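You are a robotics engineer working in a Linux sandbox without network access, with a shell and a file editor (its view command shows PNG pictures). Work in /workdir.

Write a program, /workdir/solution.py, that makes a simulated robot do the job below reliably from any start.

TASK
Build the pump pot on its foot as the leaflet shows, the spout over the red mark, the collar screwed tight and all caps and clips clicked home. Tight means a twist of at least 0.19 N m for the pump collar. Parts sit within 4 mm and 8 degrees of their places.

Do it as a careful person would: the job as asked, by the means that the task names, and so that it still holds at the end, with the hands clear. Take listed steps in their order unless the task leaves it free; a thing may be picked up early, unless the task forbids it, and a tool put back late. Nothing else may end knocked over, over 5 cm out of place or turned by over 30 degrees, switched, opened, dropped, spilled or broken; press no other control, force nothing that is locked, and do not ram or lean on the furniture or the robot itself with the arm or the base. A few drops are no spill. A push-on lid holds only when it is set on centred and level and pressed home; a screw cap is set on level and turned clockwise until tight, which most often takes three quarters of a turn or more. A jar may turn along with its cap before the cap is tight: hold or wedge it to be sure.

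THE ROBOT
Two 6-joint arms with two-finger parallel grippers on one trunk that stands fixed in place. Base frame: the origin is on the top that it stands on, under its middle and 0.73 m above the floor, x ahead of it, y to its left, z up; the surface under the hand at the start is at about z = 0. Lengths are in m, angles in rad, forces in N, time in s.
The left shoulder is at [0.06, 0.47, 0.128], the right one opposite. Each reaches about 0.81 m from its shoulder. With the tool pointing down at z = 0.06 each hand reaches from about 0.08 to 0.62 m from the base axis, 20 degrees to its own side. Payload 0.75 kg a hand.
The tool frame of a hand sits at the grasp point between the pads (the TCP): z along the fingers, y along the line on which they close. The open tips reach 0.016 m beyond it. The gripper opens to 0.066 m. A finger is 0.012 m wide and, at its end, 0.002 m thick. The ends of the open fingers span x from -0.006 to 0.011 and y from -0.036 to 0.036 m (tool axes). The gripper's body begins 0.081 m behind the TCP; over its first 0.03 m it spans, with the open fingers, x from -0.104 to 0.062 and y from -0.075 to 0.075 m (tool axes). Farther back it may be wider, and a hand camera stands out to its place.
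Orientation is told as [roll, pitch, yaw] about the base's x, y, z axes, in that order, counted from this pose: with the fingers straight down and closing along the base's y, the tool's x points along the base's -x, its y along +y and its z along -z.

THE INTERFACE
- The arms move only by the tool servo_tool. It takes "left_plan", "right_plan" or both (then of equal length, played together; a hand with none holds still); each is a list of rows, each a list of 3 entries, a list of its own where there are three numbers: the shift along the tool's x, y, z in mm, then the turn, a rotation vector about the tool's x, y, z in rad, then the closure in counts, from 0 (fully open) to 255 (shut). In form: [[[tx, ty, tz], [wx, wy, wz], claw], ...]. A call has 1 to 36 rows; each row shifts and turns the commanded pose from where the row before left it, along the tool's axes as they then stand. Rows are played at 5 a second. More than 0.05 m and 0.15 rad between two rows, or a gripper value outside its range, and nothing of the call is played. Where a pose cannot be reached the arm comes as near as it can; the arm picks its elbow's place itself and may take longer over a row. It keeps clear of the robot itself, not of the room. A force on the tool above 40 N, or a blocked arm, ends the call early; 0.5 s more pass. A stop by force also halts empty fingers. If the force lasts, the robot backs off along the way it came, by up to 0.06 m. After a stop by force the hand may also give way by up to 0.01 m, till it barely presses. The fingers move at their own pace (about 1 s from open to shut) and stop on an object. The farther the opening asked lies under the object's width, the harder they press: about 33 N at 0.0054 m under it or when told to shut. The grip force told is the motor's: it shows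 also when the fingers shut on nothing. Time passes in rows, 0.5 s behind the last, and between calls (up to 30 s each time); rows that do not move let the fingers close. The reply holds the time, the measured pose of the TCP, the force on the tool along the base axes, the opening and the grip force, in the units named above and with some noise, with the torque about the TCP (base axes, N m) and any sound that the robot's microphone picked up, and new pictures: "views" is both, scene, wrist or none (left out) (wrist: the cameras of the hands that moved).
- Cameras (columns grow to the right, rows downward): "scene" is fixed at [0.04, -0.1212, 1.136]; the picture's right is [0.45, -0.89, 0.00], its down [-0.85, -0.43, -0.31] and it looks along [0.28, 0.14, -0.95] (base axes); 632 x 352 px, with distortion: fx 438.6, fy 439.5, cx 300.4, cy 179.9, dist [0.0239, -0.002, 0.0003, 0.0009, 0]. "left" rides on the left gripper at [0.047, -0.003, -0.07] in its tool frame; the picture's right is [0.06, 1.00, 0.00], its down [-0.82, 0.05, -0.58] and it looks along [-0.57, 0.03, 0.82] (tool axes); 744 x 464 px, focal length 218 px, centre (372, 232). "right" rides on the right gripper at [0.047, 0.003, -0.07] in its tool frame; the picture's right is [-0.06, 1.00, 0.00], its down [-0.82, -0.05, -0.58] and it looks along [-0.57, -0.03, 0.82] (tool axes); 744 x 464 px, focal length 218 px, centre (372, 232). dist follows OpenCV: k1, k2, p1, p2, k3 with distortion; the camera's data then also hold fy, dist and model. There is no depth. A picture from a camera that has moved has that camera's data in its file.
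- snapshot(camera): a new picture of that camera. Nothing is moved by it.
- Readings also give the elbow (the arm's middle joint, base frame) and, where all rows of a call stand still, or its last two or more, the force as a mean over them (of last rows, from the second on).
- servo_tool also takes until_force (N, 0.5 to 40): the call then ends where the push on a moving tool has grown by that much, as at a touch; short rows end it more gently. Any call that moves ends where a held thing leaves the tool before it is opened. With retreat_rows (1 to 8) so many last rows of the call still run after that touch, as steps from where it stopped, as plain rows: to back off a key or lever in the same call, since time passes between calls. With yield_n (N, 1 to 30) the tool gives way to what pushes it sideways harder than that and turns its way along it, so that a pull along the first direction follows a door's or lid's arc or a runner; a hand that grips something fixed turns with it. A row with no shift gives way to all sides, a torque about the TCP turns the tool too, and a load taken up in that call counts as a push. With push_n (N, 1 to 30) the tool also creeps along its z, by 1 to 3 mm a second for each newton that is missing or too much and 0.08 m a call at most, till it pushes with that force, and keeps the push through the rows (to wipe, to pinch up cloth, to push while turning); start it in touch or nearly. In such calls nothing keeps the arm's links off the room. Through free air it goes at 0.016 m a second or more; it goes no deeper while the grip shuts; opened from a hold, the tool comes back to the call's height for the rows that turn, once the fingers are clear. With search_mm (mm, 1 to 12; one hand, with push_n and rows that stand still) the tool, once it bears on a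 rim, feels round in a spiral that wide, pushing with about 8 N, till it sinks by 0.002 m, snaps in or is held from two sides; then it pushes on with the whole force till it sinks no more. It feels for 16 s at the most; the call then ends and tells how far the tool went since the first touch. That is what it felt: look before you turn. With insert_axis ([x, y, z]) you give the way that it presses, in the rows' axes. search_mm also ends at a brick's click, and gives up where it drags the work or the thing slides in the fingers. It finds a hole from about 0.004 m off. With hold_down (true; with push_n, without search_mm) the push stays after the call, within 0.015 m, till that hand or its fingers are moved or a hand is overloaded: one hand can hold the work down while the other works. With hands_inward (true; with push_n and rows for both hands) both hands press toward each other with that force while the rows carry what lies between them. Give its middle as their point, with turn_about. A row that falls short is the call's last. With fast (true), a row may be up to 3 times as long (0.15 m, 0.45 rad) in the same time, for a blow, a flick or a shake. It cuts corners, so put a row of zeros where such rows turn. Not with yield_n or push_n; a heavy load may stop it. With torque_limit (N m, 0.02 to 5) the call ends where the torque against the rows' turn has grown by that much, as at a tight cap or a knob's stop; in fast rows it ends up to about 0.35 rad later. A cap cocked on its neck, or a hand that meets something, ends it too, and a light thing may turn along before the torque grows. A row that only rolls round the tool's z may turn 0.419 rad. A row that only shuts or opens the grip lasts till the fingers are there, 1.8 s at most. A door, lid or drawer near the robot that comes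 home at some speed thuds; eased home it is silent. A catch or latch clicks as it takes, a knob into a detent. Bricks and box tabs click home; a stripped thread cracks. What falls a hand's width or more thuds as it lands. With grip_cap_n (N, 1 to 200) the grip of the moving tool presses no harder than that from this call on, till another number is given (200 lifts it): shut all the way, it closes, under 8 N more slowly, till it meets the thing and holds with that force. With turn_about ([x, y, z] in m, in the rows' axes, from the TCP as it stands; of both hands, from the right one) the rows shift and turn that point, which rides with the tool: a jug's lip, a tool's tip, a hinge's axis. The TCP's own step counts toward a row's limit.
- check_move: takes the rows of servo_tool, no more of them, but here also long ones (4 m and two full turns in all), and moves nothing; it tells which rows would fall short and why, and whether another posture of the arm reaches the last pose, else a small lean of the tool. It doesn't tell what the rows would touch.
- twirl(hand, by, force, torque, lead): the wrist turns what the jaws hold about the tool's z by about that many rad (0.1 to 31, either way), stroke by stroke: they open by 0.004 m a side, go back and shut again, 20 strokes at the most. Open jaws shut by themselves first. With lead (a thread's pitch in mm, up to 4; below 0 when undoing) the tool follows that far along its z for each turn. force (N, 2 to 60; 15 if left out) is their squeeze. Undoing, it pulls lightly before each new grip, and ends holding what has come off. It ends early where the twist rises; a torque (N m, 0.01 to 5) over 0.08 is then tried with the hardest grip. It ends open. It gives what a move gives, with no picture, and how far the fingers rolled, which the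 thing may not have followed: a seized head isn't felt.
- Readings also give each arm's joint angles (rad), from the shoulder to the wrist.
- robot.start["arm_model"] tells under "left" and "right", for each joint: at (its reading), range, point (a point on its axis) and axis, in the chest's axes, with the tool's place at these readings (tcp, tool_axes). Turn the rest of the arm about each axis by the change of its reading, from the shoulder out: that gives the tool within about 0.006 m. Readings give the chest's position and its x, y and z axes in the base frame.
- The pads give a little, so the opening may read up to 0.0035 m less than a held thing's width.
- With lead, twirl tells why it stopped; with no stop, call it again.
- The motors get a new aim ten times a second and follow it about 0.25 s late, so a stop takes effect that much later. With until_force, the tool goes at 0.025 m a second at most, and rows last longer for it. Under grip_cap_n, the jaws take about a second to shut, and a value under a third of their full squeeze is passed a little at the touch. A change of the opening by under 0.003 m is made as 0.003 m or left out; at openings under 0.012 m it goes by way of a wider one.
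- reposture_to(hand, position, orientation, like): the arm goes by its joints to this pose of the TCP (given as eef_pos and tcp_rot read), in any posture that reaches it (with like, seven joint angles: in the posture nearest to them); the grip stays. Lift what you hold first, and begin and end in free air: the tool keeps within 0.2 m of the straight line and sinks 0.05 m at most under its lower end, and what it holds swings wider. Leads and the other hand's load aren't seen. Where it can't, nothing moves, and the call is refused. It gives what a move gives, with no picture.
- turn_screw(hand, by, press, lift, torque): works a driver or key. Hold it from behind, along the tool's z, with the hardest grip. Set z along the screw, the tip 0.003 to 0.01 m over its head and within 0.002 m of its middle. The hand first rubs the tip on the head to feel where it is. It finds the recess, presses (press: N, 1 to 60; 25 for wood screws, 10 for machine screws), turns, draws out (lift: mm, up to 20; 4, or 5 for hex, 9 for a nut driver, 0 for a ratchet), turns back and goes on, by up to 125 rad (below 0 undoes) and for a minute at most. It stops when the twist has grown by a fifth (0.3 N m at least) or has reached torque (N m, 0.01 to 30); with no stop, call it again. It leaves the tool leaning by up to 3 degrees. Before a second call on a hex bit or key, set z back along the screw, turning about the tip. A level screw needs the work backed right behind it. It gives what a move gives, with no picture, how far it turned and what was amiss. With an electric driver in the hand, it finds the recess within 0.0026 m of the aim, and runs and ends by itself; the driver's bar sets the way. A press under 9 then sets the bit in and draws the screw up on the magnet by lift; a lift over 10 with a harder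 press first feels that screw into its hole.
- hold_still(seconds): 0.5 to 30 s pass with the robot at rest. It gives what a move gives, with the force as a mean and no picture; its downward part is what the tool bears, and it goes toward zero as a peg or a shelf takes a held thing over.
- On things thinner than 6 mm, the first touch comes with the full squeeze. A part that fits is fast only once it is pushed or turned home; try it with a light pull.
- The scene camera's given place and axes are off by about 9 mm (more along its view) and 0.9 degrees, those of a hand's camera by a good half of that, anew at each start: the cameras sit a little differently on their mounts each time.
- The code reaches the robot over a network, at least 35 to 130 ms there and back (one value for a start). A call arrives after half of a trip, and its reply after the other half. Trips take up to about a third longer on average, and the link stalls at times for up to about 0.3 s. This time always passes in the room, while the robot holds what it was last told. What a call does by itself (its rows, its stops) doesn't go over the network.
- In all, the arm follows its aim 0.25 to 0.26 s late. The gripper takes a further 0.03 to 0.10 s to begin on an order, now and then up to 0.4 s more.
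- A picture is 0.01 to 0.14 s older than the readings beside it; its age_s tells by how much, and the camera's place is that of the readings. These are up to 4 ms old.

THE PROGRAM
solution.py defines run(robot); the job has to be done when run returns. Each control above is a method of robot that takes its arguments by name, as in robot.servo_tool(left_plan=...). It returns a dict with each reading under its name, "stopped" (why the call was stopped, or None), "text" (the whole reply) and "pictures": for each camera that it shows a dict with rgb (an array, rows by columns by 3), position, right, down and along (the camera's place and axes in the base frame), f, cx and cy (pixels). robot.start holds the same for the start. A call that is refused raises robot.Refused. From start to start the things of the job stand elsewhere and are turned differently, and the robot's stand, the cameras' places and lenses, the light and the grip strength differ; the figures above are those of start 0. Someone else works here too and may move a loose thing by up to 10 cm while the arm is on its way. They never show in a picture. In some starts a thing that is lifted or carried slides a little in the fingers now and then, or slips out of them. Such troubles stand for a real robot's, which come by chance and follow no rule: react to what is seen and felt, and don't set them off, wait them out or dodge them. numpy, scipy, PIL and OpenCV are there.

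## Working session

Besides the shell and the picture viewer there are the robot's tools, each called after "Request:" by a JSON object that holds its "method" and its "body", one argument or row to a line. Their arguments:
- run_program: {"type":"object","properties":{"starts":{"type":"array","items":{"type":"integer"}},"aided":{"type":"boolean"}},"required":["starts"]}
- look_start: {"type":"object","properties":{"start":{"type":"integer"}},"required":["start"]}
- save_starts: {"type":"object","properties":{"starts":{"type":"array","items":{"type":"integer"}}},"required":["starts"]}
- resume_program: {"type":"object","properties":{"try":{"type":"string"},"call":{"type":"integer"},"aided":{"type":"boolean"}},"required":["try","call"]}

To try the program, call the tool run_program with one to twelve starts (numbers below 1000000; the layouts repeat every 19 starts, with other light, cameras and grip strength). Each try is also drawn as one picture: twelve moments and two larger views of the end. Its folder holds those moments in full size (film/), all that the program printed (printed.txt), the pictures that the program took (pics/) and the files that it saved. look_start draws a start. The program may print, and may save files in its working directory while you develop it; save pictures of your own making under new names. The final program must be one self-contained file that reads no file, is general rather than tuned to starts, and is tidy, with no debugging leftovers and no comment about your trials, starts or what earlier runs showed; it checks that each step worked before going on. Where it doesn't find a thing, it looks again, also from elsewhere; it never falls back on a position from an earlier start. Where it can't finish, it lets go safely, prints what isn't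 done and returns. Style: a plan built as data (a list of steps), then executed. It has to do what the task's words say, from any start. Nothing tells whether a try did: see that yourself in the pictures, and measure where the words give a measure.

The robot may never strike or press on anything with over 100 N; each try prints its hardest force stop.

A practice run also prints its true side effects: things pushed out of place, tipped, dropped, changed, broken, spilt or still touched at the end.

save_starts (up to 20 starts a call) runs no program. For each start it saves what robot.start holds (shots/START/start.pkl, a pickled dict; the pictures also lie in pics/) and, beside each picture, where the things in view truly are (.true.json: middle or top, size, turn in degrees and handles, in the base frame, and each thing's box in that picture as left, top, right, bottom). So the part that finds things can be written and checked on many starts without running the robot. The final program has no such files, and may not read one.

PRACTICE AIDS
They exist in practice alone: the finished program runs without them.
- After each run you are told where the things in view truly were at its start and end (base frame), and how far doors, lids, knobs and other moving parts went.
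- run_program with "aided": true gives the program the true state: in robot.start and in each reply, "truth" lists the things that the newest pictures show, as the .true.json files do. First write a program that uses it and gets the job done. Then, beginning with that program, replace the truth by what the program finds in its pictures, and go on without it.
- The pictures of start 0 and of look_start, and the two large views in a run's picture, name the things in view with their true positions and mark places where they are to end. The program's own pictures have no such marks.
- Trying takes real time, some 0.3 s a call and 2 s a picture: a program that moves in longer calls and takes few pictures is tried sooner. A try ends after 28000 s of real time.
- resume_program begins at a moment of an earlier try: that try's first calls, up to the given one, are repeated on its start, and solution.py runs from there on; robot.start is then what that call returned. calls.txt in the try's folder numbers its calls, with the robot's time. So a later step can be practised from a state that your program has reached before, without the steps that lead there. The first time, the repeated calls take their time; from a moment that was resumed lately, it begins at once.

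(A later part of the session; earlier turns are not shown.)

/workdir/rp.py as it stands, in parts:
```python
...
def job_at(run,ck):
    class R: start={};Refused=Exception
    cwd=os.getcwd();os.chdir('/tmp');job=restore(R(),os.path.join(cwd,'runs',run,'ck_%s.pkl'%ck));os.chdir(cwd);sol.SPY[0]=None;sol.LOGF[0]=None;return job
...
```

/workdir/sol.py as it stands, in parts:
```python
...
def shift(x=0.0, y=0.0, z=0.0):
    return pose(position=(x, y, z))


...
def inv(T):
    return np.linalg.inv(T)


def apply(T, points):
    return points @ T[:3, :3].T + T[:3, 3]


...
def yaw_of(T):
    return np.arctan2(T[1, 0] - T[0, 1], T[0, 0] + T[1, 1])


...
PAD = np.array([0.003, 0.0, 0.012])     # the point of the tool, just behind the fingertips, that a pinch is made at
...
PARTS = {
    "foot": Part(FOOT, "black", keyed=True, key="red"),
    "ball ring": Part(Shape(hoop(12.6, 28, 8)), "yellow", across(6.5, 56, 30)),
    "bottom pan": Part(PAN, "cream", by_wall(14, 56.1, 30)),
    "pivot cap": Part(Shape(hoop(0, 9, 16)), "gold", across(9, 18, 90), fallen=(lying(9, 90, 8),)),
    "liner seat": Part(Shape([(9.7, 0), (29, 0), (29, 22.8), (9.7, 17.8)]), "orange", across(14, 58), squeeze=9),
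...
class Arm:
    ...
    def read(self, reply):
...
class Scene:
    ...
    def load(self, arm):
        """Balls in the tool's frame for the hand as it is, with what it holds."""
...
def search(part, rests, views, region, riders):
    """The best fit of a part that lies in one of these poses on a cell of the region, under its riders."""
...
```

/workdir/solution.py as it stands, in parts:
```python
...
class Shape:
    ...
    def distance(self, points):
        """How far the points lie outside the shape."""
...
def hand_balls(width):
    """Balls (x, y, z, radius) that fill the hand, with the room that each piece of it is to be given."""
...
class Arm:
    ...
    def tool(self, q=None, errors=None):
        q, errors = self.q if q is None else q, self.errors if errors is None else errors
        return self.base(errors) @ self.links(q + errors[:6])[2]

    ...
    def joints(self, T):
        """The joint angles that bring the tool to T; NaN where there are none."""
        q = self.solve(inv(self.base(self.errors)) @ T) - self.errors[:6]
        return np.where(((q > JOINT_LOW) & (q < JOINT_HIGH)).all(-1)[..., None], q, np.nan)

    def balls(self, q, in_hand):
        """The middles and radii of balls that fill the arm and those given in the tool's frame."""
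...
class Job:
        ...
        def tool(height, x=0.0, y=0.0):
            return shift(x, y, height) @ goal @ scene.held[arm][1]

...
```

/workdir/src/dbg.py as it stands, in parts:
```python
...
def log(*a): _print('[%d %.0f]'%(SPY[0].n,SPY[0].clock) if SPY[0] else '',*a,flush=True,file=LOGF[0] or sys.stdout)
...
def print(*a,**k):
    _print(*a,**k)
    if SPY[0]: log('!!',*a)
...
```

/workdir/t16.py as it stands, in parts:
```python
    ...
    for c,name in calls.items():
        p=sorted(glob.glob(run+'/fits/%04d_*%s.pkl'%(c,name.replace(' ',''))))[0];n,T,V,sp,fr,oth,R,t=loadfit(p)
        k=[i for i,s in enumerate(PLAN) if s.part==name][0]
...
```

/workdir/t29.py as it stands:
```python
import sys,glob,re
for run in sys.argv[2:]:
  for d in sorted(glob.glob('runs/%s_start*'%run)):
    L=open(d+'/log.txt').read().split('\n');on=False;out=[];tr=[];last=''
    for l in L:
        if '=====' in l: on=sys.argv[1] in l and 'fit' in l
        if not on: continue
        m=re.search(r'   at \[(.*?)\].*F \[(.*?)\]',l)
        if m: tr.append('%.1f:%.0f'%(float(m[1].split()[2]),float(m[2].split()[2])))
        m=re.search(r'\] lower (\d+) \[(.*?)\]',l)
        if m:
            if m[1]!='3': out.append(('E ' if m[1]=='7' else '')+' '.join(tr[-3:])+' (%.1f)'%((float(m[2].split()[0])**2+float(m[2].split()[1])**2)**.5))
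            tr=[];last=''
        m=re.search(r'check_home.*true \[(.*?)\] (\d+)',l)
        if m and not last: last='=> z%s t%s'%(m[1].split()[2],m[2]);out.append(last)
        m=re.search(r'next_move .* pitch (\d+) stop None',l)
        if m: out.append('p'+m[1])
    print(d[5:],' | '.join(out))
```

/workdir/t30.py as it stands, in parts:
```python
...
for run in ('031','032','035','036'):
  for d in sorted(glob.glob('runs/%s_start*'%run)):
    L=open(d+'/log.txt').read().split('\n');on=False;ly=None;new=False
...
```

```bash
cd /workdir; python t29.py band 032 035 036 | cut -c1-260; a=$(grep "===== 8" runs/036_start24/log.txt | sed 's/\[//;s/ .*//'); ./lg 036_start24 $a $((a+170)) | head -60
```

```text
032_start0 p0 | 3.0:1 0.6:2 (1.3) | => z52. t0
032_start1 p0 | 1.8:3 1.1:3 -0.8:4 (1.7) | => z52. t0
032_start10 p15 | 4.9:2 2.6:2 0.7:2 (0.8) | => z52. t0
032_start11 p15 | p15 | -2.0:2 (1.0) | => z52. t0
032_start12 p0 | 2.2:3 0.8:4 -1.0:2 (0.8) | => z52. t0
032_start13 p15 | 4.6:3 2.4:3 0.5:1 (0.8) | => z52. t0
032_start14 p0 | 3.9:1 2.4:-0 0.4:2 (0.9) | => z52. t0
032_start2 p0 | 4.3:3 2.6:3 -1.6:3 (2.9) | => z148. t14 | E 6.2:3 3.1:3 -0.6:3 (0.4) | => z148. t14 | E 4.1:2 2.3:2 0.2:2 (0.6) | => z148. t14 | E 6.7:2 2.6:3 -0.3:3 (0.5) | => z148. t14 | E 3.8:3 1.1:3 -1.0:3 (0.6) | p0 | 7.2:3 3.2:4 -0.6:3 (1.1) | => z52. t0
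032_start4 p0 | 5.3:2 3.2:2 -0.0:2 (0.4) | => z52. t0
032_start5 
032_start6 p0 | 3.2:2 -0.5:2 (0.8) | => z52. t0
032_start8 p15 | 5.4:2 3.5:2 0.2:1 (2.4) | => z52. t0
035_start19 p0 | p0 | 5.0:2 2.5:4 0.1:4 (0.4) | => z144. t8 | E 3.8:2 1.2:3 -0.5:2 (1.0) | => z52. t0
035_start21 p0 | 2.2:3 1.3:4 0.1:4 (0.8) | => z52. t0
035_start22 p0 | 2.2:2 1.6:2 -0.3:-3 (0.5) | => z52. t0
035_start25 p0 | 2.1:3 2.1:2 -0.1:3 (0.7) | => z52. t0
035_start26 p0 | 3.3:2 1.7:3 -0.4:2 (0.4) | => z52. t0
035_start28 p0 | 5.5:3 2.2:2 -0.1:3 (1.6) | => z52. t0
035_start29 p15 | 2.2:2 1.3:1 -1.3:-0 (2.1) | => z52. t0
035_start30 p15 | 1.4:3 -1.9:2 (0.8) | => z52. t0
035_start32 p15 | 4.4:2 3.9:2 0.0:3 (0.7) | => z52. t0
035_start34 p15 | 1.3:2 1.4:1 -0.2:2 (0.3) | => z52. t0
035_start35 p0 | p0 | 3.2:3 2.9:2 -0.1:2 (0.9) | => z52. t0
035_start36 p15 | 3.8:4 -0.2:4 (1.7) | => z52. t0
036_start20 p15 | 3.4:4 2.1:3 -0.3:2 (1.0) | => z52. t0
036_start23 p0 | 3.2:2 2.3:2 -0.0:1 (0.6) | => z52. t0
036_start24 p15 | 4.9:2 2.4:3 -0.7:3 (1.0) | => z146. t38
036_start27 p15 | 1.7:-1 1.8:2 0.1:-1 (0.2) | => z145. t10 | p15 | 4.1:2 3.4:1 0.4:3 (1.0) | => z52. t0
036_start31 p0 | 3.0:2 1.5:3 -0.5:3 (0.2) | => z52. t0
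036_start32 p15 | 3.0:1 2.3:3 -0.5:1 (1.4) | => z52. t0
036_start33 p0 | 2.6:2 1.4:2 -0.1:2 (0.8) | => z52. t0
036_start36 p15 | 4.4:-2 4.1:1 0.0:5 (1.0) | => z52. t0
036_start37 p15 | 3.7:2 1.6:4 -1.0:4 (1.9) | => z142. t8 | E 1.3:1 1.3:1 0.2:2 (0.6) | => z52. t0
036_start38 p15 | 4.4:2 2.1:2 0.6:2 (0.9) | => z52. t0
036_start45 p15 | 3.0:3 0.9:3 -0.6:2 (0.5) | => z52. t0
036_start53 p15 | 1.2:2 0.8:2 -0.7:-1 (1.1) | => z52. t0
[458 566] == checkpoint 7 TRUE [315. 25. 85.]
[458 566] ===== 8 trim band
[458 566] next_move trim band left w3 cost 1.5 pitch 15 stop None
[464 578] approach trim band m0.73 c0.92 n531 moved [-0.2 -0.3 0. ]° [-0.2 -0.3 0. ]mm mid [234.2 492.6 8. ] tilt 0.4 true [234. 492. 8.] 0 -71.0
[471 584] approach trim band m0.71 c0.90 n558 moved [0.2 0.1 0.1]° [0.3 -0.3 0. ]mm mid [234.5 492.2 8.1] tilt 0.2 true [234. 492. 8.] 0 -71.0
[481 593] take trim band hand m0.67 c0.87 n531 moved [-0. -0.7 -0.9]° [-0.6 0.5 -0.3]mm mid [238. 488.7 53.3] tilt 0.7 true [238. 488. 53.] 0 -68.0
[486 604] sight trim band hand m0.74 c0.90 n538 moved [-0.7 0.5 -0.4]° [0.1 0.3 -1.1]mm mid [319.8 31.2 175. ] tilt 1.2 true [320. 30. 174.] 1 4.0
[486 604] sight steel jacket m0.87 c0.65 n148 moved [0.6 1.2 -0. ]° [-0.1 0.6 0.7]mm mid [315.3 26.2 85.7] tilt 1.3 true [315. 25. 85.] 0 116.0
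[501 616] lower 4 [0.9 0.4 -0.7] F [2.1 -2.8 2.8]
[505 620] MOVED turntable foot [0.309, 0.025, 0.016] [0.298, 0.056, 0.016]
[505 620] MOVED ball ring [0.316, 0.024, 0.012] [0.305, 0.056, 0.012]
[505 620] MOVED pivot cap [0.316, 0.025, 0.028] [0.304, 0.056, 0.028]
[506 620] check_home trim band m0.37 c0.87 n102 moved [-0.1 0. 0. ]° [-1.3 1.6 0.1]mm mid [312.6 28.5 52.1] tilt 0.1 true [315. 46. 146.] 38 16.0
[509 630] check_home trim band m0.18 c0.32 n334 moved [0.1 -0. 0. ]° [-2.2 0.4 0.3]mm mid [311.7 27.3 52.3] tilt 0.2 true [315. 46. 146.] 38 16.0
[512 638] check_home trim band m0.22 c0.20 n578 moved [0.2 0.2 0. ]° [-1.4 -0.4 -0. ]mm mid [312.5 26.4 52. ] tilt 0.3 true [315. 46. 146.] 38 16.0
[512 638] !! trim band: the trim band does not sit in its place
[521 658] find trim band m0.18 c0.20 [328. 148. 8.] tilt 0 [0.315, 0.046, 0.146]
[581 747] find trim band m0.61 c0.03 [302.4 58.7 8.2] tilt 0 [0.315, 0.046, 0.146]
[581 747] !! trim band: the trim band is nowhere to be seen
[590 768] find trim band m0.19 c0.26 [435.6 92.9 8. ] tilt 0 [0.315, 0.046, 0.146]
```

```bash
cd /workdir && ./lg 036_start24 486 506 a | cut -c1-120;  awk '{n=substr($1,2)+0; if(n>=470&&n<=506) print}' runs/036_start24/log.txt | grep "jaws\|>>"; sed -n 501,507p runs/036_start24/calls.txt; python - <<'E'
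import cv2,numpy as np,glob
fs=sorted(glob.glob('runs/036_start24/fits/v0[45]*'))
fs=[f for f in fs if any(k in f for k in('v0486','v0506','v0509','v0512'))]
ims=[cv2.imread(f)[...,::-1] for f in fs]
cv2.imwrite('v/a.png',np.vstack([np.hstack(ims[:2]),np.hstack(ims[2:4])]))
E
```

```text
[486 604] sight trim band hand m0.74 c0.90 n538 moved [-0.7 0.5 -0.4]° [0.1 0.3 -1.1]mm mid [319.8 31.2 175. ] tilt 1.2 
[486 604] sight steel jacket m0.87 c0.65 n148 moved [0.6 1.2 -0. ]° [-0.1 0.6 0.7]mm mid [315.3 26.2 85.7] tilt 1.3 true
[493 610] at [0.3 0.2 10.8] 0.4° F [3.7 -5. 2.1] w2.6
[494 610] at [0.9 0.6 10.8] 0.4° F [2.6 -5.2 1.3] w2.6
[495 611] at [1. 0.5 10.8] 0.4° F [3.5 -5.8 2.3] w2.6
[496 612] at [1. 0.6 10.7] 0.4° F [3.2 -4. 1.3] w2.6
[497 612] at [0.2 -1. 9.7] 0.5° F [3.3 -5.7 3.1] w2.6
[498 613] at [0.5 -0.1 9. ] 0.4° F [1. -2.4 -0.5] w2.6
[499 614] at [0.9 -0.2 4.9] 0.1° F [0.1 -0.3 1.8] w2.6
[500 615] at [1.3 -0.2 2.4] 0.3° F [2.4 -1.8 3. ] w2.6
[501 616] at [0.9 0.4 -0.7] 0.3° F [2.1 -2.8 2.8] w2.6
[501 616] lower 4 [0.9 0.4 -0.7] F [2.1 -2.8 2.8]
[505 620] MOVED turntable foot [0.309, 0.025, 0.016] [0.298, 0.056, 0.016]
[505 620] MOVED ball ring [0.316, 0.024, 0.012] [0.305, 0.056, 0.012]
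[505 620] MOVED pivot cap [0.316, 0.025, 0.028] [0.304, 0.056, 0.028]
[506 620] check_home trim band m0.37 c0.87 n102 moved [-0.1 0. 0. ]° [-1.3 1.6 0.1]mm mid [312.6 28.5 52.1] tilt 0.1 tru
[476 588] jaws left 2.6
[503 617] jaws left 10.0
501 615.6 s servo_tool
502 616.3 s servo_tool
503 617.3 s servo_tool
504 617.3 s check_move
505 619.7 s servo_tool
506 620.4 s servo_tool
507 622.5 s check_move
```

View /workdir/v/a.png

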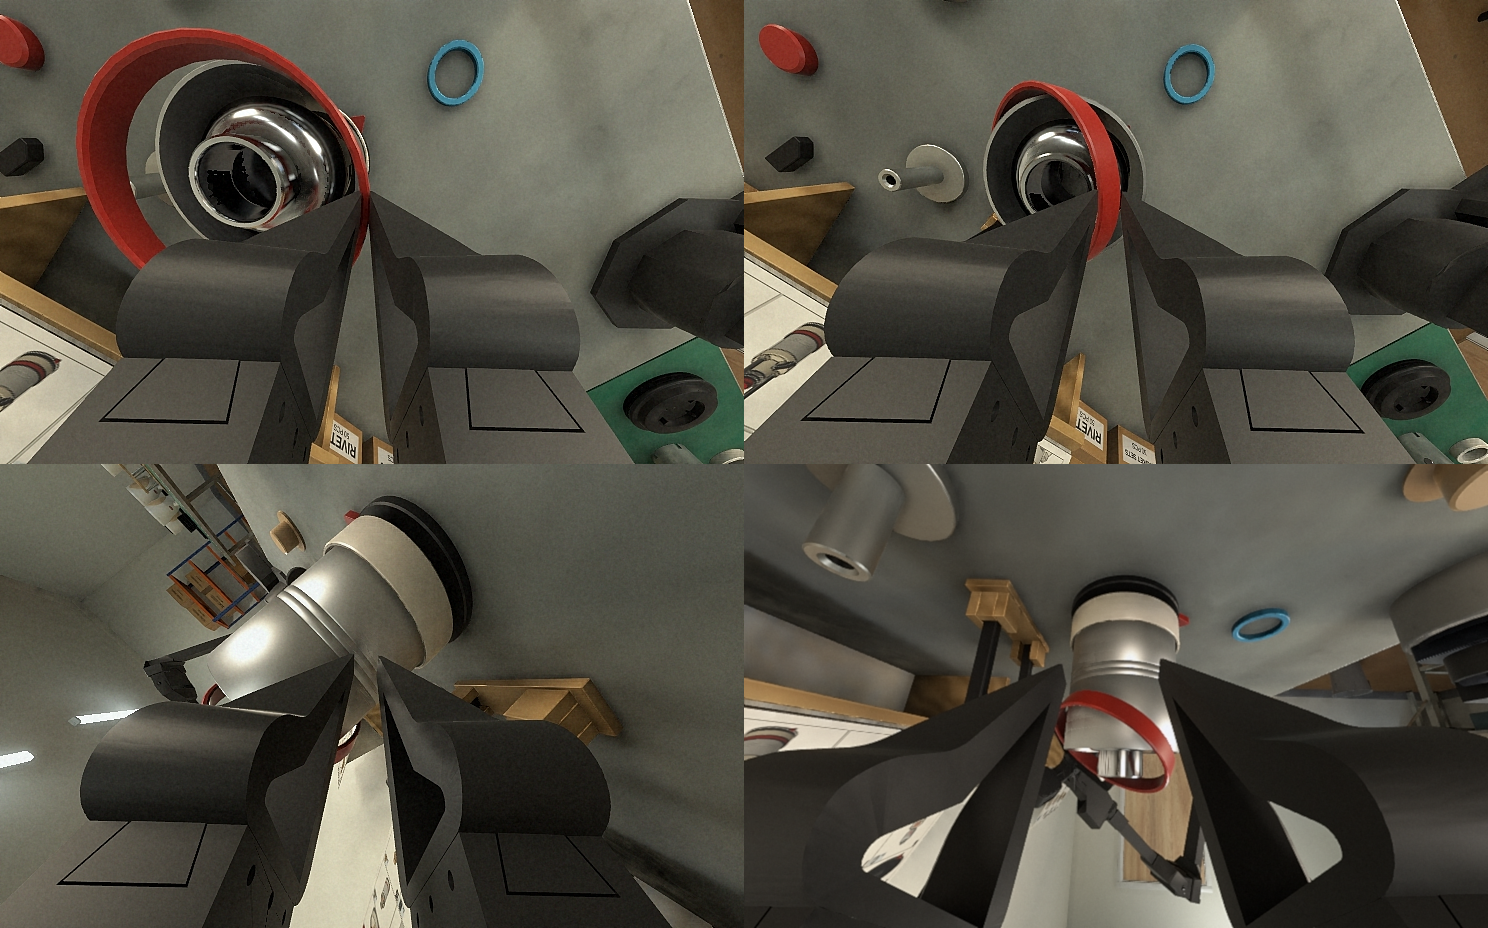

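```bash
cd /workdir && cat > t31.py <<'E'
import sys,glob,re,pickle,numpy as np
from sol import *
for run in sys.argv[2:]:
  for d in sorted(glob.glob('runs/%s_start*'%run)):
    L=open(d+'/log.txt').read().split('\n');on=False;out=[];w=None;h=None;new=False;tip=''
    for l in L:
        if '=====' in l: on=sys.argv[1] in l and 'fit' in l
        if not on: continue
        m=re.search(r'   at \[(.*?)\].*F \[(.*?)\] w(\S+)',l)
        if m: w=float(m[3])
        m=re.search(r'\[(\d+) .*fit sight (neck seal|trim band) hand',l)
        if m:
            f=sorted(glob.glob(d+'/fits/%04d_*%s.pkl'%(int(m[1]),m[2].replace(' ',''))))[0]
            n,T,vs,spread,frame,oth,R,t=pickle.load(open(f,'rb'));tool=frame@shift(*-PAD)
            c=apply(inv(R)@tool,np.array([(-.0021,0,.016),(.0083,0,.016)]));tip=c[:,2].min()*1e3;bias=(apply(R,PARTS[n].shape.middle)[2]-t['centre'][2])*1e3 if t else np.nan
        m=re.search(r'\] lower 4 \[(.*?)\]',l)
        if m: h=float(m[1].split()[2]);new=True
        m=re.search(r'jaws \w+ (\S+)',l)
        if m and new: out.append('tipz %.1f bias %.1f h %.1f tip@%.1f open %+.1f'%(tip,bias,h,tip+h+(146 if 'band' in sys.argv[1] else 170.5),float(m[1])-w-8));new=None
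        m=re.search(r'check_home.*true \[(.*?)\] (\d+)',l)
        if m and new is None: new=False;out.append('=> z%s t%s'%(m[1].split()[2],m[2]))
    print(d[5:],' | '.join(out))
E
cat src/s[0-9]*.py src/dbg.py > sol.py; python t31.py band 035 036; python t31.py seal 035 036
```

```text
035_start19 tipz 7.2 bias 0.7 h 0.1 tip@153.3 open +0.2 | => z144. t8
035_start21 tipz 9.6 bias 0.2 h 0.1 tip@155.7 open -0.0 | => z52. t0
035_start22 tipz 8.0 bias 1.1 h -0.3 tip@153.7 open +0.1 | => z52. t0
035_start25 tipz 9.3 bias -0.0 h -0.1 tip@155.2 open +0.0 | => z52. t0
035_start26 tipz 7.9 bias 0.6 h -0.4 tip@153.5 open +0.0 | => z52. t0
035_start28 tipz 8.2 bias 1.2 h -0.1 tip@154.1 open +0.1 | => z52. t0
035_start29 tipz 7.9 bias 0.5 h -1.3 tip@152.6 open +0.0 | => z52. t0
035_start30 tipz 8.2 bias -0.0 h -1.9 tip@152.3 open +0.1 | => z52. t0
035_start32 tipz 7.4 bias 1.2 h 0.0 tip@153.4 open +0.0 | => z52. t0
035_start34 tipz 7.7 bias 1.2 h -0.2 tip@153.5 open +0.0 | => z52. t0
035_start35 tipz 7.4 bias 0.7 h -0.1 tip@153.3 open +0.0 | => z52. t0
035_start36 tipz 6.7 bias 1.1 h -0.2 tip@152.5 open -0.2 | => z52. t0
036_start20 tipz 6.4 bias 0.1 h -0.3 tip@152.1 open +0.0 | => z52. t0
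036_start23 tipz 7.1 bias 0.5 h -0.0 tip@153.1 open +0.0 | => z52. t0
036_start24 tipz 5.6 bias 1.0 h -0.7 tip@150.9 open -0.6 | => z146. t38
036_start27 tipz 8.2 bias -0.5 h 0.1 tip@154.3 open -0.2 | => z145. t10 | tipz 6.8 bias -0.2 h 0.4 tip@153.2 open -0.2 | => z52. t0
036_start31 tipz 9.5 bias 1.4 h -0.5 tip@155.0 open -0.1 | => z52. t0
036_start32 tipz 6.7 bias 0.5 h -0.5 tip@152.2 open -0.1 | => z52. t0
036_start33 tipz 8.6 bias -0.1 h -0.1 tip@154.5 open +0.1 | => z52. t0
036_start36 tipz 4.7 bias 1.2 h 0.0 tip@150.7 open -0.0 | => z52. t0
036_start37 tipz 6.3 bias 0.6 h -1.0 tip@151.3 open +0.1 | => z142. t8
036_start38 tipz 8.4 bias -9.4 h 0.6 tip@155.0 open -0.0 | => z52. t0
036_start45 tipz 6.1 bias 0.8 h -0.6 tip@151.5 open +0.0 | => z52. t0
036_start53 tipz 6.5 bias 1.1 h -0.7 tip@151.8 open +0.0 | => z52. t0
035_start19 tipz 2.4 bias 0.4 h 0.6 tip@173.5 open +0.1 | => z165. t9
035_start21 tipz 2.3 bias 1.0 h 0.6 tip@173.4 open +0.0 | => z166. t12
035_start22 tipz 3.2 bias 0.5 h -0.5 tip@173.2 open -0.2 | => z154. t0
035_start25 tipz -0.3 bias 0.7 h 2.7 tip@172.9 open -0.3 | => z154. t0
035_start26 tipz 2.3 bias 0.6 h -0.5 tip@172.3 open +0.0 | => z154. t0
035_start28 tipz 1.5 bias 0.4 h 0.5 tip@172.5 open +0.1 | => z163. t11
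035_start29 tipz 1.5 bias 0.7 h 0.3 tip@172.3 open +0.0 | => z165. t12
035_start30 tipz 1.1 bias 1.2 h -0.2 tip@171.4 open -0.4 | => z154. t0
035_start32 tipz 3.4 bias 0.8 h -0.4 tip@173.5 open -0.1 | => z48. t98
035_start34 tipz 2.7 bias 0.9 h -0.7 tip@172.5 open +0.0 | => z154. t0
035_start35 tipz 1.3 bias 0.2 h 1.0 tip@172.8 open -0.4 | => z154. t0
035_start36 tipz 3.3 bias -0.2 h -1.0 tip@172.8 open +0.0 | => z154. t0
036_start20 tipz 1.1 bias 0.4 h 1.0 tip@172.6 open +0.0 | => z154. t0
036_start23 tipz 0.0 bias 0.7 h 1.5 tip@172.0 open +0.2 | => z167. t13
036_start24 
036_start27 tipz 2.7 bias -0.6 h -0.0 tip@173.2 open -0.2 | => z165. t9
036_start31 tipz 0.7 bias 0.9 h 2.3 tip@173.5 open -0.1 | => z154. t0
036_start32 tipz 4.1 bias 1.3 h -0.7 tip@173.9 open -0.1 | => z154. t0
036_start33 tipz 0.6 bias 0.6 h 1.2 tip@172.3 open +0.1 | => z154. t0
036_start36 tipz 3.1 bias 0.9 h -1.3 tip@172.3 open +0.0 | => z166. t12 | tipz 1.0 bias 1.0 h 0.6 tip@172.1 open -0.3 | => z227. t7
036_start37 tipz 0.5 bias 0.3 h 1.1 tip@172.1 open -0.2 | => z154. t0
036_start38 tipz 0.7 bias 0.1 h 1.3 tip@172.5 open -0.2 | => z166. t13
036_start45 tipz 2.2 bias 1.0 h 2.2 tip@174.9 open +0.2 | => z169. t31 | tipz 0.3 bias 0.7 h 0.7 tip@171.5 open -0.3 | => z223. t6
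036_start53 tipz 1.8 bias 1.4 h 0.4 tip@172.7 open -0.1 | => z167. t13
```

```bash
cd /workdir && cat runs/036_start23/printed.txt; a=$(grep "===== 10" runs/036_start23/log.txt | sed 's/\[//;s/ .*//'); ./lg 036_start23 $a 1000 | cut -c1-175 | head -70
```

```text
fit shoulder: the left hand is empty
fit riser tube: the fingers do not get round the riser tube
fit riser tube: the right arm was stopped: stopped in row 1 (right hand): the force on the tool passed its limit at 44 N (the readings are from after the stop); the commanded pose is now the measured one
fit riser tube: the fingers do not get round the riser tube
fit riser tube: the right arm did not get where it was sent
fit riser tube: the fingers do not get round the riser tube
GAVE UP 11 fit riser tube
[579 774] check_home neck seal m0.66 c0.90 n208 moved [-0.6 0.3 -0. ]° [-0.3 2.1 0.7]mm mid [307. 57.1 155.7] tilt 0.7 true [308. 58. 154.] 0 84.0
[579 774] == checkpoint 9 TRUE [308. 58. 154.]
[579 774] ===== 10 shoulder
[590 797] find riser tube m0.62 c0.70 [518.7 -197.3 14.2] tilt 80 [0.52, -0.195, 0.015]
[590 797] next_move shoulder left w56 cost 1.9 pitch 30 stop None
[596 811] approach shoulder m0.58 c0.89 n681 moved [0. -0.3 0.2]° [0.2 -0.2 0.5]mm mid [299.9 -106.5 41.6] tilt 0.3 true [301. -105. 41.] 0 -94.0
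[600 815] approach shoulder m0.55 c0.89 n792 moved [0. -0.1 -0.1]° [-0.1 0.1 0. ]mm mid [299.8 -106.4 41.7] tilt 0.3 true [301. -105. 41.] 0 -94.0
[610 825] take shoulder hand m0.53 c0.89 n868 moved [-0.1 -0.3 -0.4]° [-0.6 0.3 -0.5]mm mid [299.2 -101.6 72.2] tilt 1.9 true [300. -100. 71.] 2 -94.0
[612 828] >> stopped in row 5 (left hand): the held thing left the tool; the commanded pose is now the measured one
[613 829] !! shoulder: the left hand is empty
[622 846] next_move shoulder right w56 cost 3.9 pitch 30 stop None
[628 860] approach shoulder m0.61 c0.87 n816 moved [-0.3 -0.4 -1.7]° [0.3 0.4 0.7]mm mid [300.8 -105.9 41.6] tilt 0.4 true [302. -105. 41.] 0 -95.0
[633 865] approach shoulder m0.63 c0.84 n899 moved [0. -0.1 0.2]° [0.2 -0.1 0.2]mm mid [300.9 -106. 41.8] tilt 0.5 true [302. -105. 41.] 0 -95.0
[643 875] take shoulder hand m0.59 c0.80 n834 moved [-0.3 0.1 0. ]° [0.1 0.4 -0. ]mm mid [298.7 -108. 89. ] tilt 0.5 true [300. -107. 88.] 1 -94.0
[648 889] sight shoulder hand m0.58 c0.72 n831 moved [-0.6 1.5 0.9]° [-0.2 -0.4 0.2]mm mid [305.2 57.5 236.8] tilt 1.9 true [306. 59. 236.] 2 94.0
[648 889] sight steel jacket m0.00 c0.00 n0 moved [0. 0. -0.]° [-0. -0. 0.]mm mid [305.2 54.3 85. ] tilt 0.0 true [308. 57. 85.] 0 55.0
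[655 905] sight shoulder hand m0.62 c0.76 n832 moved [0.2 0. -0.2]° [-0.6 0.3 0.7]mm mid [304.6 53.7 209.3] tilt 0.3 true [306. 55. 209.] 1 95.0
[655 905] sight steel jacket m0.00 c0.00 n0 moved [0. 0. -0.]° [-0. -0. 0.]mm mid [305.2 54.3 85. ] tilt 0.0 true [308. 57. 85.] 0 55.0
[670 918] lower 4 [0. -0.2 0.5] F [-0.2 -0.4 6.6]
[679 926] >> heard: snap
[679 926] lower 32 [0.4 -0.5 -1. ] F [0.8 1.1 20.4]
[683 930] == checkpoint 10 TRUE [307. 57. 181.]
[683 930] ===== 11 riser tube
[683 930] next_move riser tube right w8 cost 3.3 pitch 75 stop [248.9 -103.1]
[689 952] approach riser tube m0.59 c0.70 n372 moved [-0.1 0.4 0.4]° [0.5 -0.5 0.2]mm mid [519.2 -197.8 14.4] tilt 80.5 true [520. -195. 15.] 81 101.0
[692 955] approach riser tube m0.59 c0.69 n440 moved [-0. 0. -0.5]° [-0.3 0.6 0.1]mm mid [518.9 -197.2 14.5] tilt 80.5 true [520. -195. 15.] 81 101.0
[703 964] !! riser tube: the fingers do not get round the riser tube
[716 985] find riser tube m0.62 c0.60 [518.7 -197.5 15.2] tilt 81 [0.52, -0.195, 0.015]
[716 985] next_move riser tube right w8 cost 3.4 pitch 75 stop [178.5 -31.7]
[722 1006] approach riser tube m0.57 c0.69 n373 moved [-0. 0.2 -0.1]° [0.1 -0.7 0.1]mm mid [518.8 -198.2 15.3] tilt 81.1 true [520. -195. 15.] 81 101.0
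[728 1011] approach riser tube m0.53 c0.68 n419 moved [-0. 0. 0.4]° [0. -0. -0.1]mm mid [518.8 -198.3 15.2] tilt 81.1 true [520. -195. 15.] 81 101.0
[732 1015] >> stopped in row 1 (right hand): the force on the tool passed its limit at 44 N (the readings are from after the stop); the commanded pose is now th
[732 1015] !! riser tube: the right arm was stopped: stopped in row 1 (right hand): the force on the tool passed its limit at 44 N (the readings are from after 
[734 1018] >> right hand out of reach, approached as far as the arm can: row 1 (row 1: the arm can't take that pose from this posture; short by 0.0 m and 0.07 r
[734 1018] next_move riser tube right w8 cost 3.6 pitch 75 stop [360.6 -101.3]
[738 1028] approach riser tube m0.59 c0.67 n425 moved [0.1 -0.4 -0.1]° [-0.5 0.2 0.3]mm mid [518.3 -198.1 15.5] tilt 80.7 true [520. -195. 15.] 81 101.0
[748 1037] approach riser tube m0.57 c0.71 n452 moved [-0. 0.1 -0.8]° [-0.6 0.3 -0. ]mm mid [517.7 -197.8 15.5] tilt 80.8 true [520. -195. 15.] 81 101.0
[759 1046] !! riser tube: the fingers do not get round the riser tube
[765 1055] !! riser tube: the right arm did not get where it was sent
[774 1072] next_move riser tube right w8 cost 3.4 pitch 75 stop [254.6 -148.1]
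[778 1087] approach riser tube m0.60 c0.70 n389 moved [-0. 0.1 1.7]° [0.4 -2.2 -0.1]mm mid [519.2 -201.9 15.4] tilt 81.4 true [520. -198. 14.] 81 101.0
[789 1097] approach riser tube m0.57 c0.69 n432 moved [0. -0. 0.2]° [0.1 0.2 0.1]mm mid [519.3 -201.6 15.4] tilt 81.3 true [520. -198. 14.] 81 101.0
[800 1106] !! riser tube: the fingers do not get round the riser tube
[802 1110] >> right hand out of reach, approached as far as the arm can: row 1 (row 1: the arm can't take that pose from this posture; short by 0.0 m and 0.07 r
[802 1110] !! GAVE UP 11 riser tube
```

```bash
cd /workdir && ./lg 036_start33 693 1300 | cut -c1-175 | head -120
```

```text
[693 874] check_home riser tube m0.89 c0.81 n100 moved [0.7 0.6 -0. ]° [0.9 -1. -0.5]mm mid [331.3 65.5 118. ] tilt 0.9 true [332. 68. 119.] 0 61.0
[693 874] == checkpoint 11 TRUE [332. 68. 119.]
[693 874] ===== 12 spout
[693 874] next_move spout left w53 cost 3.3 pitch 38 stop [125.8 73.6]
[699 888] approach spout m0.52 c0.78 n125 moved [0.1 -0.1 0.6]° [-2.7 -5.7 0.4]mm mid [120.4 -0.8 7.1] tilt 89.8 true [122. 5. 10.] 0 -113.0
[705 894] approach spout m0.40 c0.77 n168 moved [-0.1 0. 0.5]° [-0.5 -0.1 0.1]mm mid [119.9 -0.8 7.3] tilt 89.9 true [122. 5. 10.] 0 -113.0
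[716 906] take spout hand m0.35 c0.91 n204 moved [-0.3 2.2 0.4]° [0.9 0.6 0.1]mm mid [121.9 1.6 48.9] tilt 87.3 true [124. 7. 52.] 0 -113.0
[721 916] put_down spout hand m0.49 c0.79 n209 moved [0.7 -0.1 -0.3]° [-0.4 -0. 0. ]mm mid [130.3 73. 51.6] tilt 1.1 true [133. 73. 54.] 88 94.0
[732 929] lower 3 [1. -0.3 -2.2] F [-3.1 5.4 15.1]
[737 934] put_down spout m0.51 c0.54 n126 moved [-0.5 -0.9 -0.3]° [8.3 -4.3 0. ]mm mid [136.5 68.5 9.3] tilt 1.0 true [123. 78. 7.] 90 156.0
[737 934] next_move spout left w13 cost 1.3 pitch 6 stop None
[743 947] approach spout m0.50 c0.73 n96 moved [-0.4 -0.4 -0.9]° [-2.8 4.3 0.1]mm mid [125.4 77.1 9.3] tilt 0.6 true [123. 78. 7.] 90 156.0
[743 947] review {'spout'}
[743 947] !! spout: something near the spout has been moved
[752 966] next_move spout left w13 cost 1.3 pitch 6 stop None
[758 977] approach spout m0.51 c0.76 n96 moved [0.3 0.3 1.3]° [2.9 -0.2 -0.3]mm mid [125.8 75.1 8.7] tilt 0.2 true [123. 78. 7.] 90 156.0
[762 981] approach spout m0.46 c0.71 n126 moved [0. -0. -0.5]° [0.3 2.1 -0. ]mm mid [126.1 77.2 8.7] tilt 0.2 true [123. 78. 7.] 90 156.0
[773 991] take spout hand m0.36 c0.56 n158 moved [-0.3 0.3 0.3]° [0.9 1.2 -0.4]mm mid [125.8 79.9 52.1] tilt 0.7 true [123. 80. 50.] 89 136.0
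[776 997] put_down spout hand m0.56 c0.84 n127 moved [-0.2 -0.5 0.1]° [0.2 0.1 -0.1]mm mid [251. -21.4 49.9] tilt 0.9 true [251. -14. 49.] 84 -13.0
[779 1001] lower 3 [2.5 -0.5 16.1] F [1.7 -0.1 7.8]
[784 1006] put_down spout m0.41 c0.70 n102 moved [-0.1 0.3 7.4]° [-2.6 -5.8 -0. ]mm mid [249.5 -28.2 9.2] tilt 0.3 true [257. -25. 7.] 90 78.0
[784 1006] next_move spout left w13 cost 1.3 pitch 18 stop [132.7 94.3]
[788 1013] approach spout m0.53 c0.84 n81 moved [-0.4 0.1 7.2]° [3. -7.4 0.1]mm mid [255.2 -29.7 9.3] tilt 0.4 true [257. -25. 7.] 90 78.0
[788 1013] !! spout: the spout is not where it was
[797 1030] next_move spout left w13 cost 3.2 pitch 12 stop None
[803 1043] approach spout m0.54 c0.87 n104 moved [-0.3 -0.8 1. ]° [-0.6 -0.5 0. ]mm mid [254.7 -30.4 9.1] tilt 1.0 true [257. -25. 7.] 90 78.0
[807 1046] approach spout m0.52 c0.86 n134 moved [-0.1 0.1 -0. ]° [-0.3 0.8 0. ]mm mid [254.3 -29.6 9.1] tilt 1.0 true [257. -25. 7.] 90 78.0
[818 1056] take spout hand m0.39 c0.82 n156 moved [1.3 2.6 0.7]° [0.9 1.5 1.1]mm mid [248.6 -21.6 39.7] tilt 3.1 true [250. -21. 39.] 88 106.0
[823 1068] sight spout hand m0.64 c0.86 n133 moved [1.1 1.3 -0.7]° [-0.5 -0.2 -0.1]mm mid [271.4 61.6 198.6] tilt 1.5 true [273. 61. 197.] 83 -51.0
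[823 1068] sight shoulder m0.64 c0.76 n281 moved [0.2 0. 0.4]° [0.7 -1.6 -0.6]mm mid [331.1 64.9 181.5] tilt 0.2 true [331. 68. 181.] 0 -83.0
[825 1070] sight spout hand m0.63 c0.87 n128 moved [0.1 -0. -0. ]° [-0.2 -0. 0.3]mm mid [272.8 59.6 199.3] tilt 0.2 true [275. 59. 198.] 82 -62.0
[825 1070] sight shoulder m0.63 c0.76 n265 moved [0.3 0.1 0.3]° [0.3 -0.1 -0.1]mm mid [331.4 64.9 182. ] tilt 0.3 true [331. 68. 181.] 0 -83.0
[832 1077] lower 4 [0.2 -1.9 7.1] F [-0.1 -3.5 10.2]
[835 1080] sight spout hand m0.63 c0.87 n116 moved [-0.5 0.3 0.4]° [0. 0.1 -0. ]mm mid [274.9 58.1 196.3] tilt 0.7 true [277. 57. 195.] 82 -62.0
[835 1080] sight shoulder m0.54 c0.74 n228 moved [0.7 -0.6 0.6]° [0.6 -0.1 -0.4]mm mid [331.9 64.9 181.7] tilt 0.9 true [332. 68. 181.] 0 -83.0
[843 1086] lower 4 [-0.7 -1.6 7.3] F [-0.3 -4. 15.2]
[854 1096] lower 4 [-0.2 -2.2 7.3] F [0.1 -1.9 11.3]
[866 1105] lower 4 [-1.5 -1.8 6.8] F [1.8 -2.8 13.5]
[869 1108] sight spout hand m0.63 c0.87 n120 moved [0.2 -0. -0.1]° [-0. -0. -0.]mm mid [276.8 60. 199.5] tilt 0.2 true [279. 59. 198.] 82 -59.0
[869 1108] sight shoulder m0.62 c0.75 n265 moved [0.2 0.6 -0.3]° [1.5 0. -0.1]mm mid [333.9 65.4 182. ] tilt 0.6 true [334. 69. 182.] 1 -83.0
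[877 1114] lower 4 [-1.7 -1.9 7.1] F [1.9 -4.7 12.9]
[886 1122] lower 4 [-1.4 -2.2 7.2] F [0.3 -4.1 12.4]
[895 1129] lower 4 [-0.4 -0.9 7.4] F [0.1 -1.6 6.7]
[898 1132] sight spout hand m0.64 c0.86 n115 moved [0. -0. 0.]° [-0.1 0. 0. ]mm mid [276.4 59. 195.6] tilt 0.2 true [278. 58. 195.] 82 -60.0
[898 1132] sight shoulder m0.55 c0.73 n218 moved [0.6 -0.6 -1.3]° [0. -0.1 -0.6]mm mid [333.5 65.4 181.5] tilt 0.8 true [333. 68. 181.] 0 -82.0
[908 1140] lower 4 [-0.9 -1.1 9.5] F [-4.4 1.1 7. ]
[917 1148] lower 4 [-1.5 -0.4 9.1] F [0.8 -2.1 9. ]
[926 1155] lower 4 [-0.4 -0.8 9.9] F [-0.9 0.1 7.9]
[929 1157] sight spout hand m0.62 c0.86 n110 moved [-0.2 -0.4 0.2]° [-0. -0. 0.5]mm mid [277.5 61.2 193.7] tilt 0.7 true [279. 60. 193.] 83 -61.0
[929 1157] sight shoulder m0.52 c0.75 n202 moved [0.5 -0.5 -0.8]° [1. -0.3 -0.3]mm mid [334.8 65.4 181.8] tilt 0.6 true [335. 68. 182.] 1 -82.0
[939 1166] lower 4 [-1.6 -0.5 9.5] F [-1.5 -4.3 9. ]
[950 1175] lower 4 [-2.6 -1.9 8.7] F [-0.6 -4.5 13.5]
[957 1181] lower 4 [-2. -1.4 8.9] F [-1.2 -1.9 9.3]
[960 1183] sight spout hand m0.62 c0.87 n121 moved [-0.1 0.1 -0.2]° [0.1 -0.1 0. ]mm mid [278.5 63.2 197.7] tilt 0.3 true [280. 63. 197.] 83 -57.0
[960 1183] sight shoulder m0.60 c0.79 n280 moved [0.1 1. -1.8]° [0.4 -0.7 -0.8]mm mid [335.6 65. 181.3] tilt 1.0 true [336. 68. 182.] 1 -81.0
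[970 1192] lower 4 [-2.1 -1.4 8.6] F [-0.4 -2.7 12.8]
[979 1199] lower 4 [-1.8 -1.5 8.2] F [2.1 -5.9 7.5]
[990 1208] lower 4 [-1.8 -0.6 8. ] F [-2.7 0.3 9.9]
[992 1210] !! spout: the spout does not go into its place
[1012 1252] sight spout hand m0.29 c0.65 n117 moved [0.8 3.2 0.2]° [0.3 -0.4 -0.2]mm mid [278.2 62.4 199. ] tilt 3.5 true [286. 61. 194.] 86 1.0
[1015 1265] >> left hand would fall short: row 18, 19 (row 18: the arm would meet the other arm; short by 0.009 m and 0.0 rad; another posture of the arm reache
[1020 1282] put_down spout hand m0.41 c0.47 n150 moved [-0.7 -0.2 1.6]° [-0.4 -0.3 0.2]mm mid [152.8 19.5 40.7] tilt 1.6 true [147. 24. 51.] 84 -150.0
[1022 1291] !! spout: the left arm did not get where it was sent
[1023 1291] >> left hand would fall short: row 1, 2 (row 1: the arm would meet the other arm; short by 0.006 m and 0.0 rad; another posture of the arm reaches t
[1024 1292] >> right hand out of reach, approached as far as the arm can: row 1 (row 1: the arm would meet the other arm; short by 0.004 m and 0.017 rad)
[1027 1306] >> left hand would fall short: row 27, 28, 29, 30 (row 27: the arm would meet the other arm; short by 0.012 m and 0.0 rad; another posture of the ar
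[1027 1306] !! spout: the left arm cannot go that way
[1027 1306] !! GAVE UP 12 spout
[1028 1306] >> left hand would fall short: row 16, 17, 18, 19, 20, 21, 22, 23, 24 (row 16: the arm would meet the other arm; short by 0.01 m and 0.0 rad; no cle
[1029 1306] >> left hand would fall short: row 32, 33, 34 (row 32: the arm would meet the other arm; short by 0.006 m and 0.0 rad; no clear posture reaches the 
[1032 1320] put_down spout hand m0.41 c0.57 n118 moved [0.3 -3.1 1.6]° [0.6 0.3 0. ]mm mid [156.6 92.7 53.5] tilt 2.8 true [170. 100. 63.] 83 45.0
[1039 1328] lower 3 [0.1 -1.4 9.6] F [-2.3 -2.6 10.8]
[1042 1330] >> left hand would fall short: row 5, 6, 7, 8 (row 5: the arm would meet the other arm; short by 0.008 m and 0.0 rad; another posture of the arm rea
[1043 1330] >> left hand would fall short: row 5, 6 (row 5: the arm would meet the other arm; short by 0.006 m and 0.0 rad; another posture of the arm reaches t
[1046 1333] put_down spout m0.19 c0.21 n111 moved [0. 0.1 -3.5]° [-5.8 2.2 0. ]mm mid [151.5 95.2 9.3] tilt 0.1 true [206. 131. 7.] 90 -60.0
```

```bash
cd /workdir && awk '{n=substr($1,2)+0; if(n>=683&&n<=802) print}' runs/036_start23/log.txt | grep "settle\|jaws\|>>" | cut -c1-330; python - <<'E'
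import cv2,numpy as np,glob,pickle
from sol import *
fs=sorted(glob.glob('runs/036_start23/fits/v0[67]*'))
fs=[f for f in fs if any(k in f for k in('v0689','v0692','v0728','v0789'))]
ims=[cv2.imread(f)[...,::-1] for f in fs]
cv2.imwrite('v/a.png',np.vstack([np.hstack(ims[:2]),np.hstack(ims[2:4])]))
S=pickle.load(open('runs/036_start23/ck_10.pkl','rb'))
print(S['at']['shelf'][:3,3]*1e3,np.degrees(yaw_of(S['at']['shelf'])))
for f in sorted(glob.glob('runs/036_start23/fits/0[67]*riser*.pkl')):
    n,T,vs,*_=pickle.load(open(f,'rb'));print(f[-22:],np.round(vs[0]['q'],2).tolist())
E
```

```text
[684 939] jaws right 23.8
[691 954] settle [-1.2  0.5  1.4] 0.4°
[703 964] settle [ 2.1 -0.1  6.7] 1.6°
[705 966] jaws right 31.7
[719 1001] jaws right 23.8
[727 1011] settle [ 0.3 -1.3  1.1] 1.9°
[732 1015]   >> stopped in row 1 (right hand): the force on the tool passed its limit at 44 N (the readings are from after the stop); the commanded pose is now the measured one
[734 1018]   >> right hand out of reach, approached as far as the arm can: row 1 (row 1: the arm can't take that pose from this posture; short by 0.0 m and 0.07 rad)
[735 1025] jaws right 23.8
[747 1036] settle [ -7.   -3.2 -19.5] 0.6°
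[759 1046] settle [-3.3 -8.1 -6. ] 1.1°
[761 1048] jaws right 33.1
[775 1080] jaws right 23.5
[788 1096] settle [6.2 2.7 3.1] 1.2°
[800 1106] settle [10.5  1.  19.9] 3.1°
[802 1110]   >> right hand out of reach, approached as far as the arm can: row 1 (row 1: the arm can't take that pose from this posture; short by 0.0 m and 0.07 rad)
[538.7  63.9   0.7] 0.15808443318630816
0689_291_risertube.pkl [0.4, 0.68, 1.08, 0.3, 1.42, 0.13]
0692_292_risertube.pkl [0.42, 0.71, 1.13, 0.31, 1.34, 0.11]
0722_293_risertube.pkl [0.41, 0.73, 1.04, 0.29, 1.44, 0.16]
0728_294_risertube.pkl [0.41, 0.72, 1.1, 0.3, 1.37, 0.15]
0738_295_risertube.pkl [0.41, 0.67, 1.17, 0.31, 1.35, 0.1]
0748_296_risertube.pkl [0.42, 0.7, 1.2, 0.31, 1.28, 0.1]
0778_297_risertube.pkl [0.41, 0.72, 0.99, 0.32, 1.47, 0.18]
0789_298_risertube.pkl [0.41, 0.72, 1.09, 0.3, 1.36, 0.13]
```

View /workdir/v/a.png

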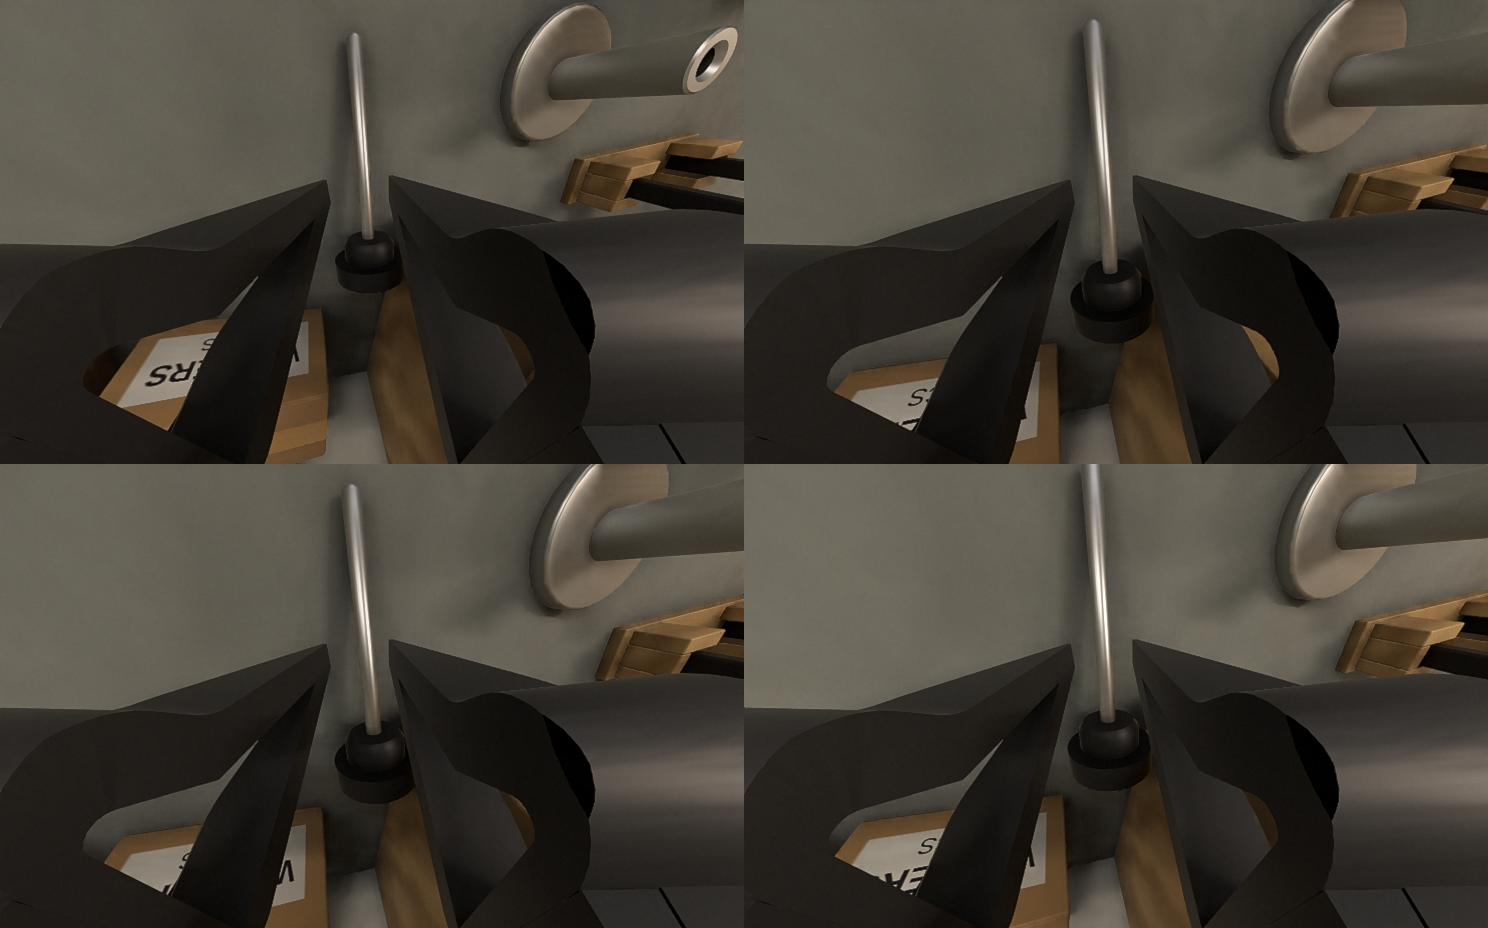

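```bash
cd /workdir && cat rp.py | head -30; grep -l reposture_to runs/*/solution.py | head; ls runs/036_start23/film; python - <<'E'
from rp import *
job=job_at('036_start23',10);sc=job.scene
n,T,vs,*_=pickle.load(open(glob.glob('runs/036_start23/fits/0692*riser*.pkl')[0],'rb'))
arm=sc.arms[1];tool=arm.tool(vs[0]['q'])@shift(z=0.022);q=arm.joints(tool)
print(tool.round(3).tolist())
m,r=arm.balls(q[None],hand_balls(.024));B=np.vstack([np.zeros((10,4)),hand_balls(.024)])
for nm,(s,A) in [('room',sc.room[0]),('leaf',sc.room[1])]+[(k,(PARTS[k].shape,v)) for k,v in sc.at.items()]:
    g=s.distance(apply(inv(A),m[0]))-r;k=g.argmin()
    if g[k]<.03: print(nm,g[k]*1e3,B[k]*1e3,m[0,k]*1e3)
E
```

```text
# replay of saved fits
import sol,pickle,glob,cv2,numpy as np,os
from sol import *
def arm_of(d):
    a=Arm.__new__(Arm);a.side=d['side'];a.sign=-1 if a.side=='left' else 1;a.shoulder=np.array([.06,-.47*a.sign,.128]);a.errors=d['errors'];a.mount=d['mount'];a.table=d['table'];a.q=d['q'];a.width=d['width'];return a
def view_of(folder,d):
    return View(dict(rgb=cv2.imread(folder+'/v%s.png'%d['tag']),f=d['f'],cx=d['centre'][0]+.5,cy=d['centre'][1]+.5),arm_of(d),d['balls'])
def loadfit(p):
    n,T,vs,spread,frame,others,R,t=pickle.load(open(p,'rb'))
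    return n,T,[view_of(os.path.dirname(p),d) for d in vs],spread,frame,[(PARTS[k].shape,a) for k,a in others if k in PARTS],R,t
import json
def job_at(run,ck):
    class R: start={};Refused=Exception
    cwd=os.getcwd();os.chdir('/tmp');job=restore(R(),os.path.join(cwd,'runs',run,'ck_%s.pkl'%ck));os.chdir(cwd);sol.SPY[0]=None;sol.LOGF[0]=None;return job
def pic_view(job,path,width=.012):
    d=json.load(open(path+'.json'));arm=job.scene.arms[path.endswith('right')];d['rgb']=cv2.imread(path+'.png')[...,::-1].copy()
    arm.q=arm.solve(camera_pose(d)@inv(arm.mount));arm.width=width;o=job.scene.other(arm)
    balls=[np.column_stack(one.balls(one.q, hand_balls(one.width))) for one in (arm, o)]
    return View(d,arm,balls[0][:4])
def pics_after(run,call,n):
    L=sorted((int(os.path.basename(p).split('_')[0]),p[:-4]) for p in glob.glob('runs/%s/pics/*.png'%run));return [p for k,p in L if k>call][:n]
def pics_after_ck(job,run,n):
    L=pics_after(run,0,9999);cams=[(a.links(a.q)[2]@a.mount)[:3,3] for a in job.scene.arms if abs(a.q-a.home).max()>.1]
    k=max(i for i,p in enumerate(L) if min(norm(np.array(json.load(open(p+'.json'))['position'])-c) for c in cams)<.0006);return L[k+1:k+1+n]
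runs/010_start1/solution.py
runs/027_start0/solution.py
runs/027_start13/solution.py
runs/027_start2/solution.py
runs/027_start4/solution.py
runs/027_start5/solution.py
runs/027_start7/solution.py
runs/027_start8/solution.py
runs/027_start9/solution.py
00_0s.png
01_36s.png
02_70s.png
03_130s.png
04_182s.png
05_260s.png
06_399s.png
07_552s.png
08_725s.png
09_851s.png
10_1000s.png
11_1113s.png
[[-0.964, -0.223, -0.147, 0.511], [-0.253, 0.939, 0.231, -0.201], [0.087, 0.26, -0.962, 0.025], [0.0, 0.0, 0.0, 1.0]]
room 11.952123660573674 [ -85.    0. -114.   35.] [ 610.  -206.2  126.8]
leaf 11.06434559488484 [ -85.    0. -114.   35.] [ 610.  -206.2  126.8]
shelf 8.190122436347876 [-12.   55.2 -91.    8. ] [ 524.  -167.5  125.4]
riser tube 7.572985480793326 [  8.2 -12.8  14.    0.7] [ 504.2 -212.1    8.5]
```

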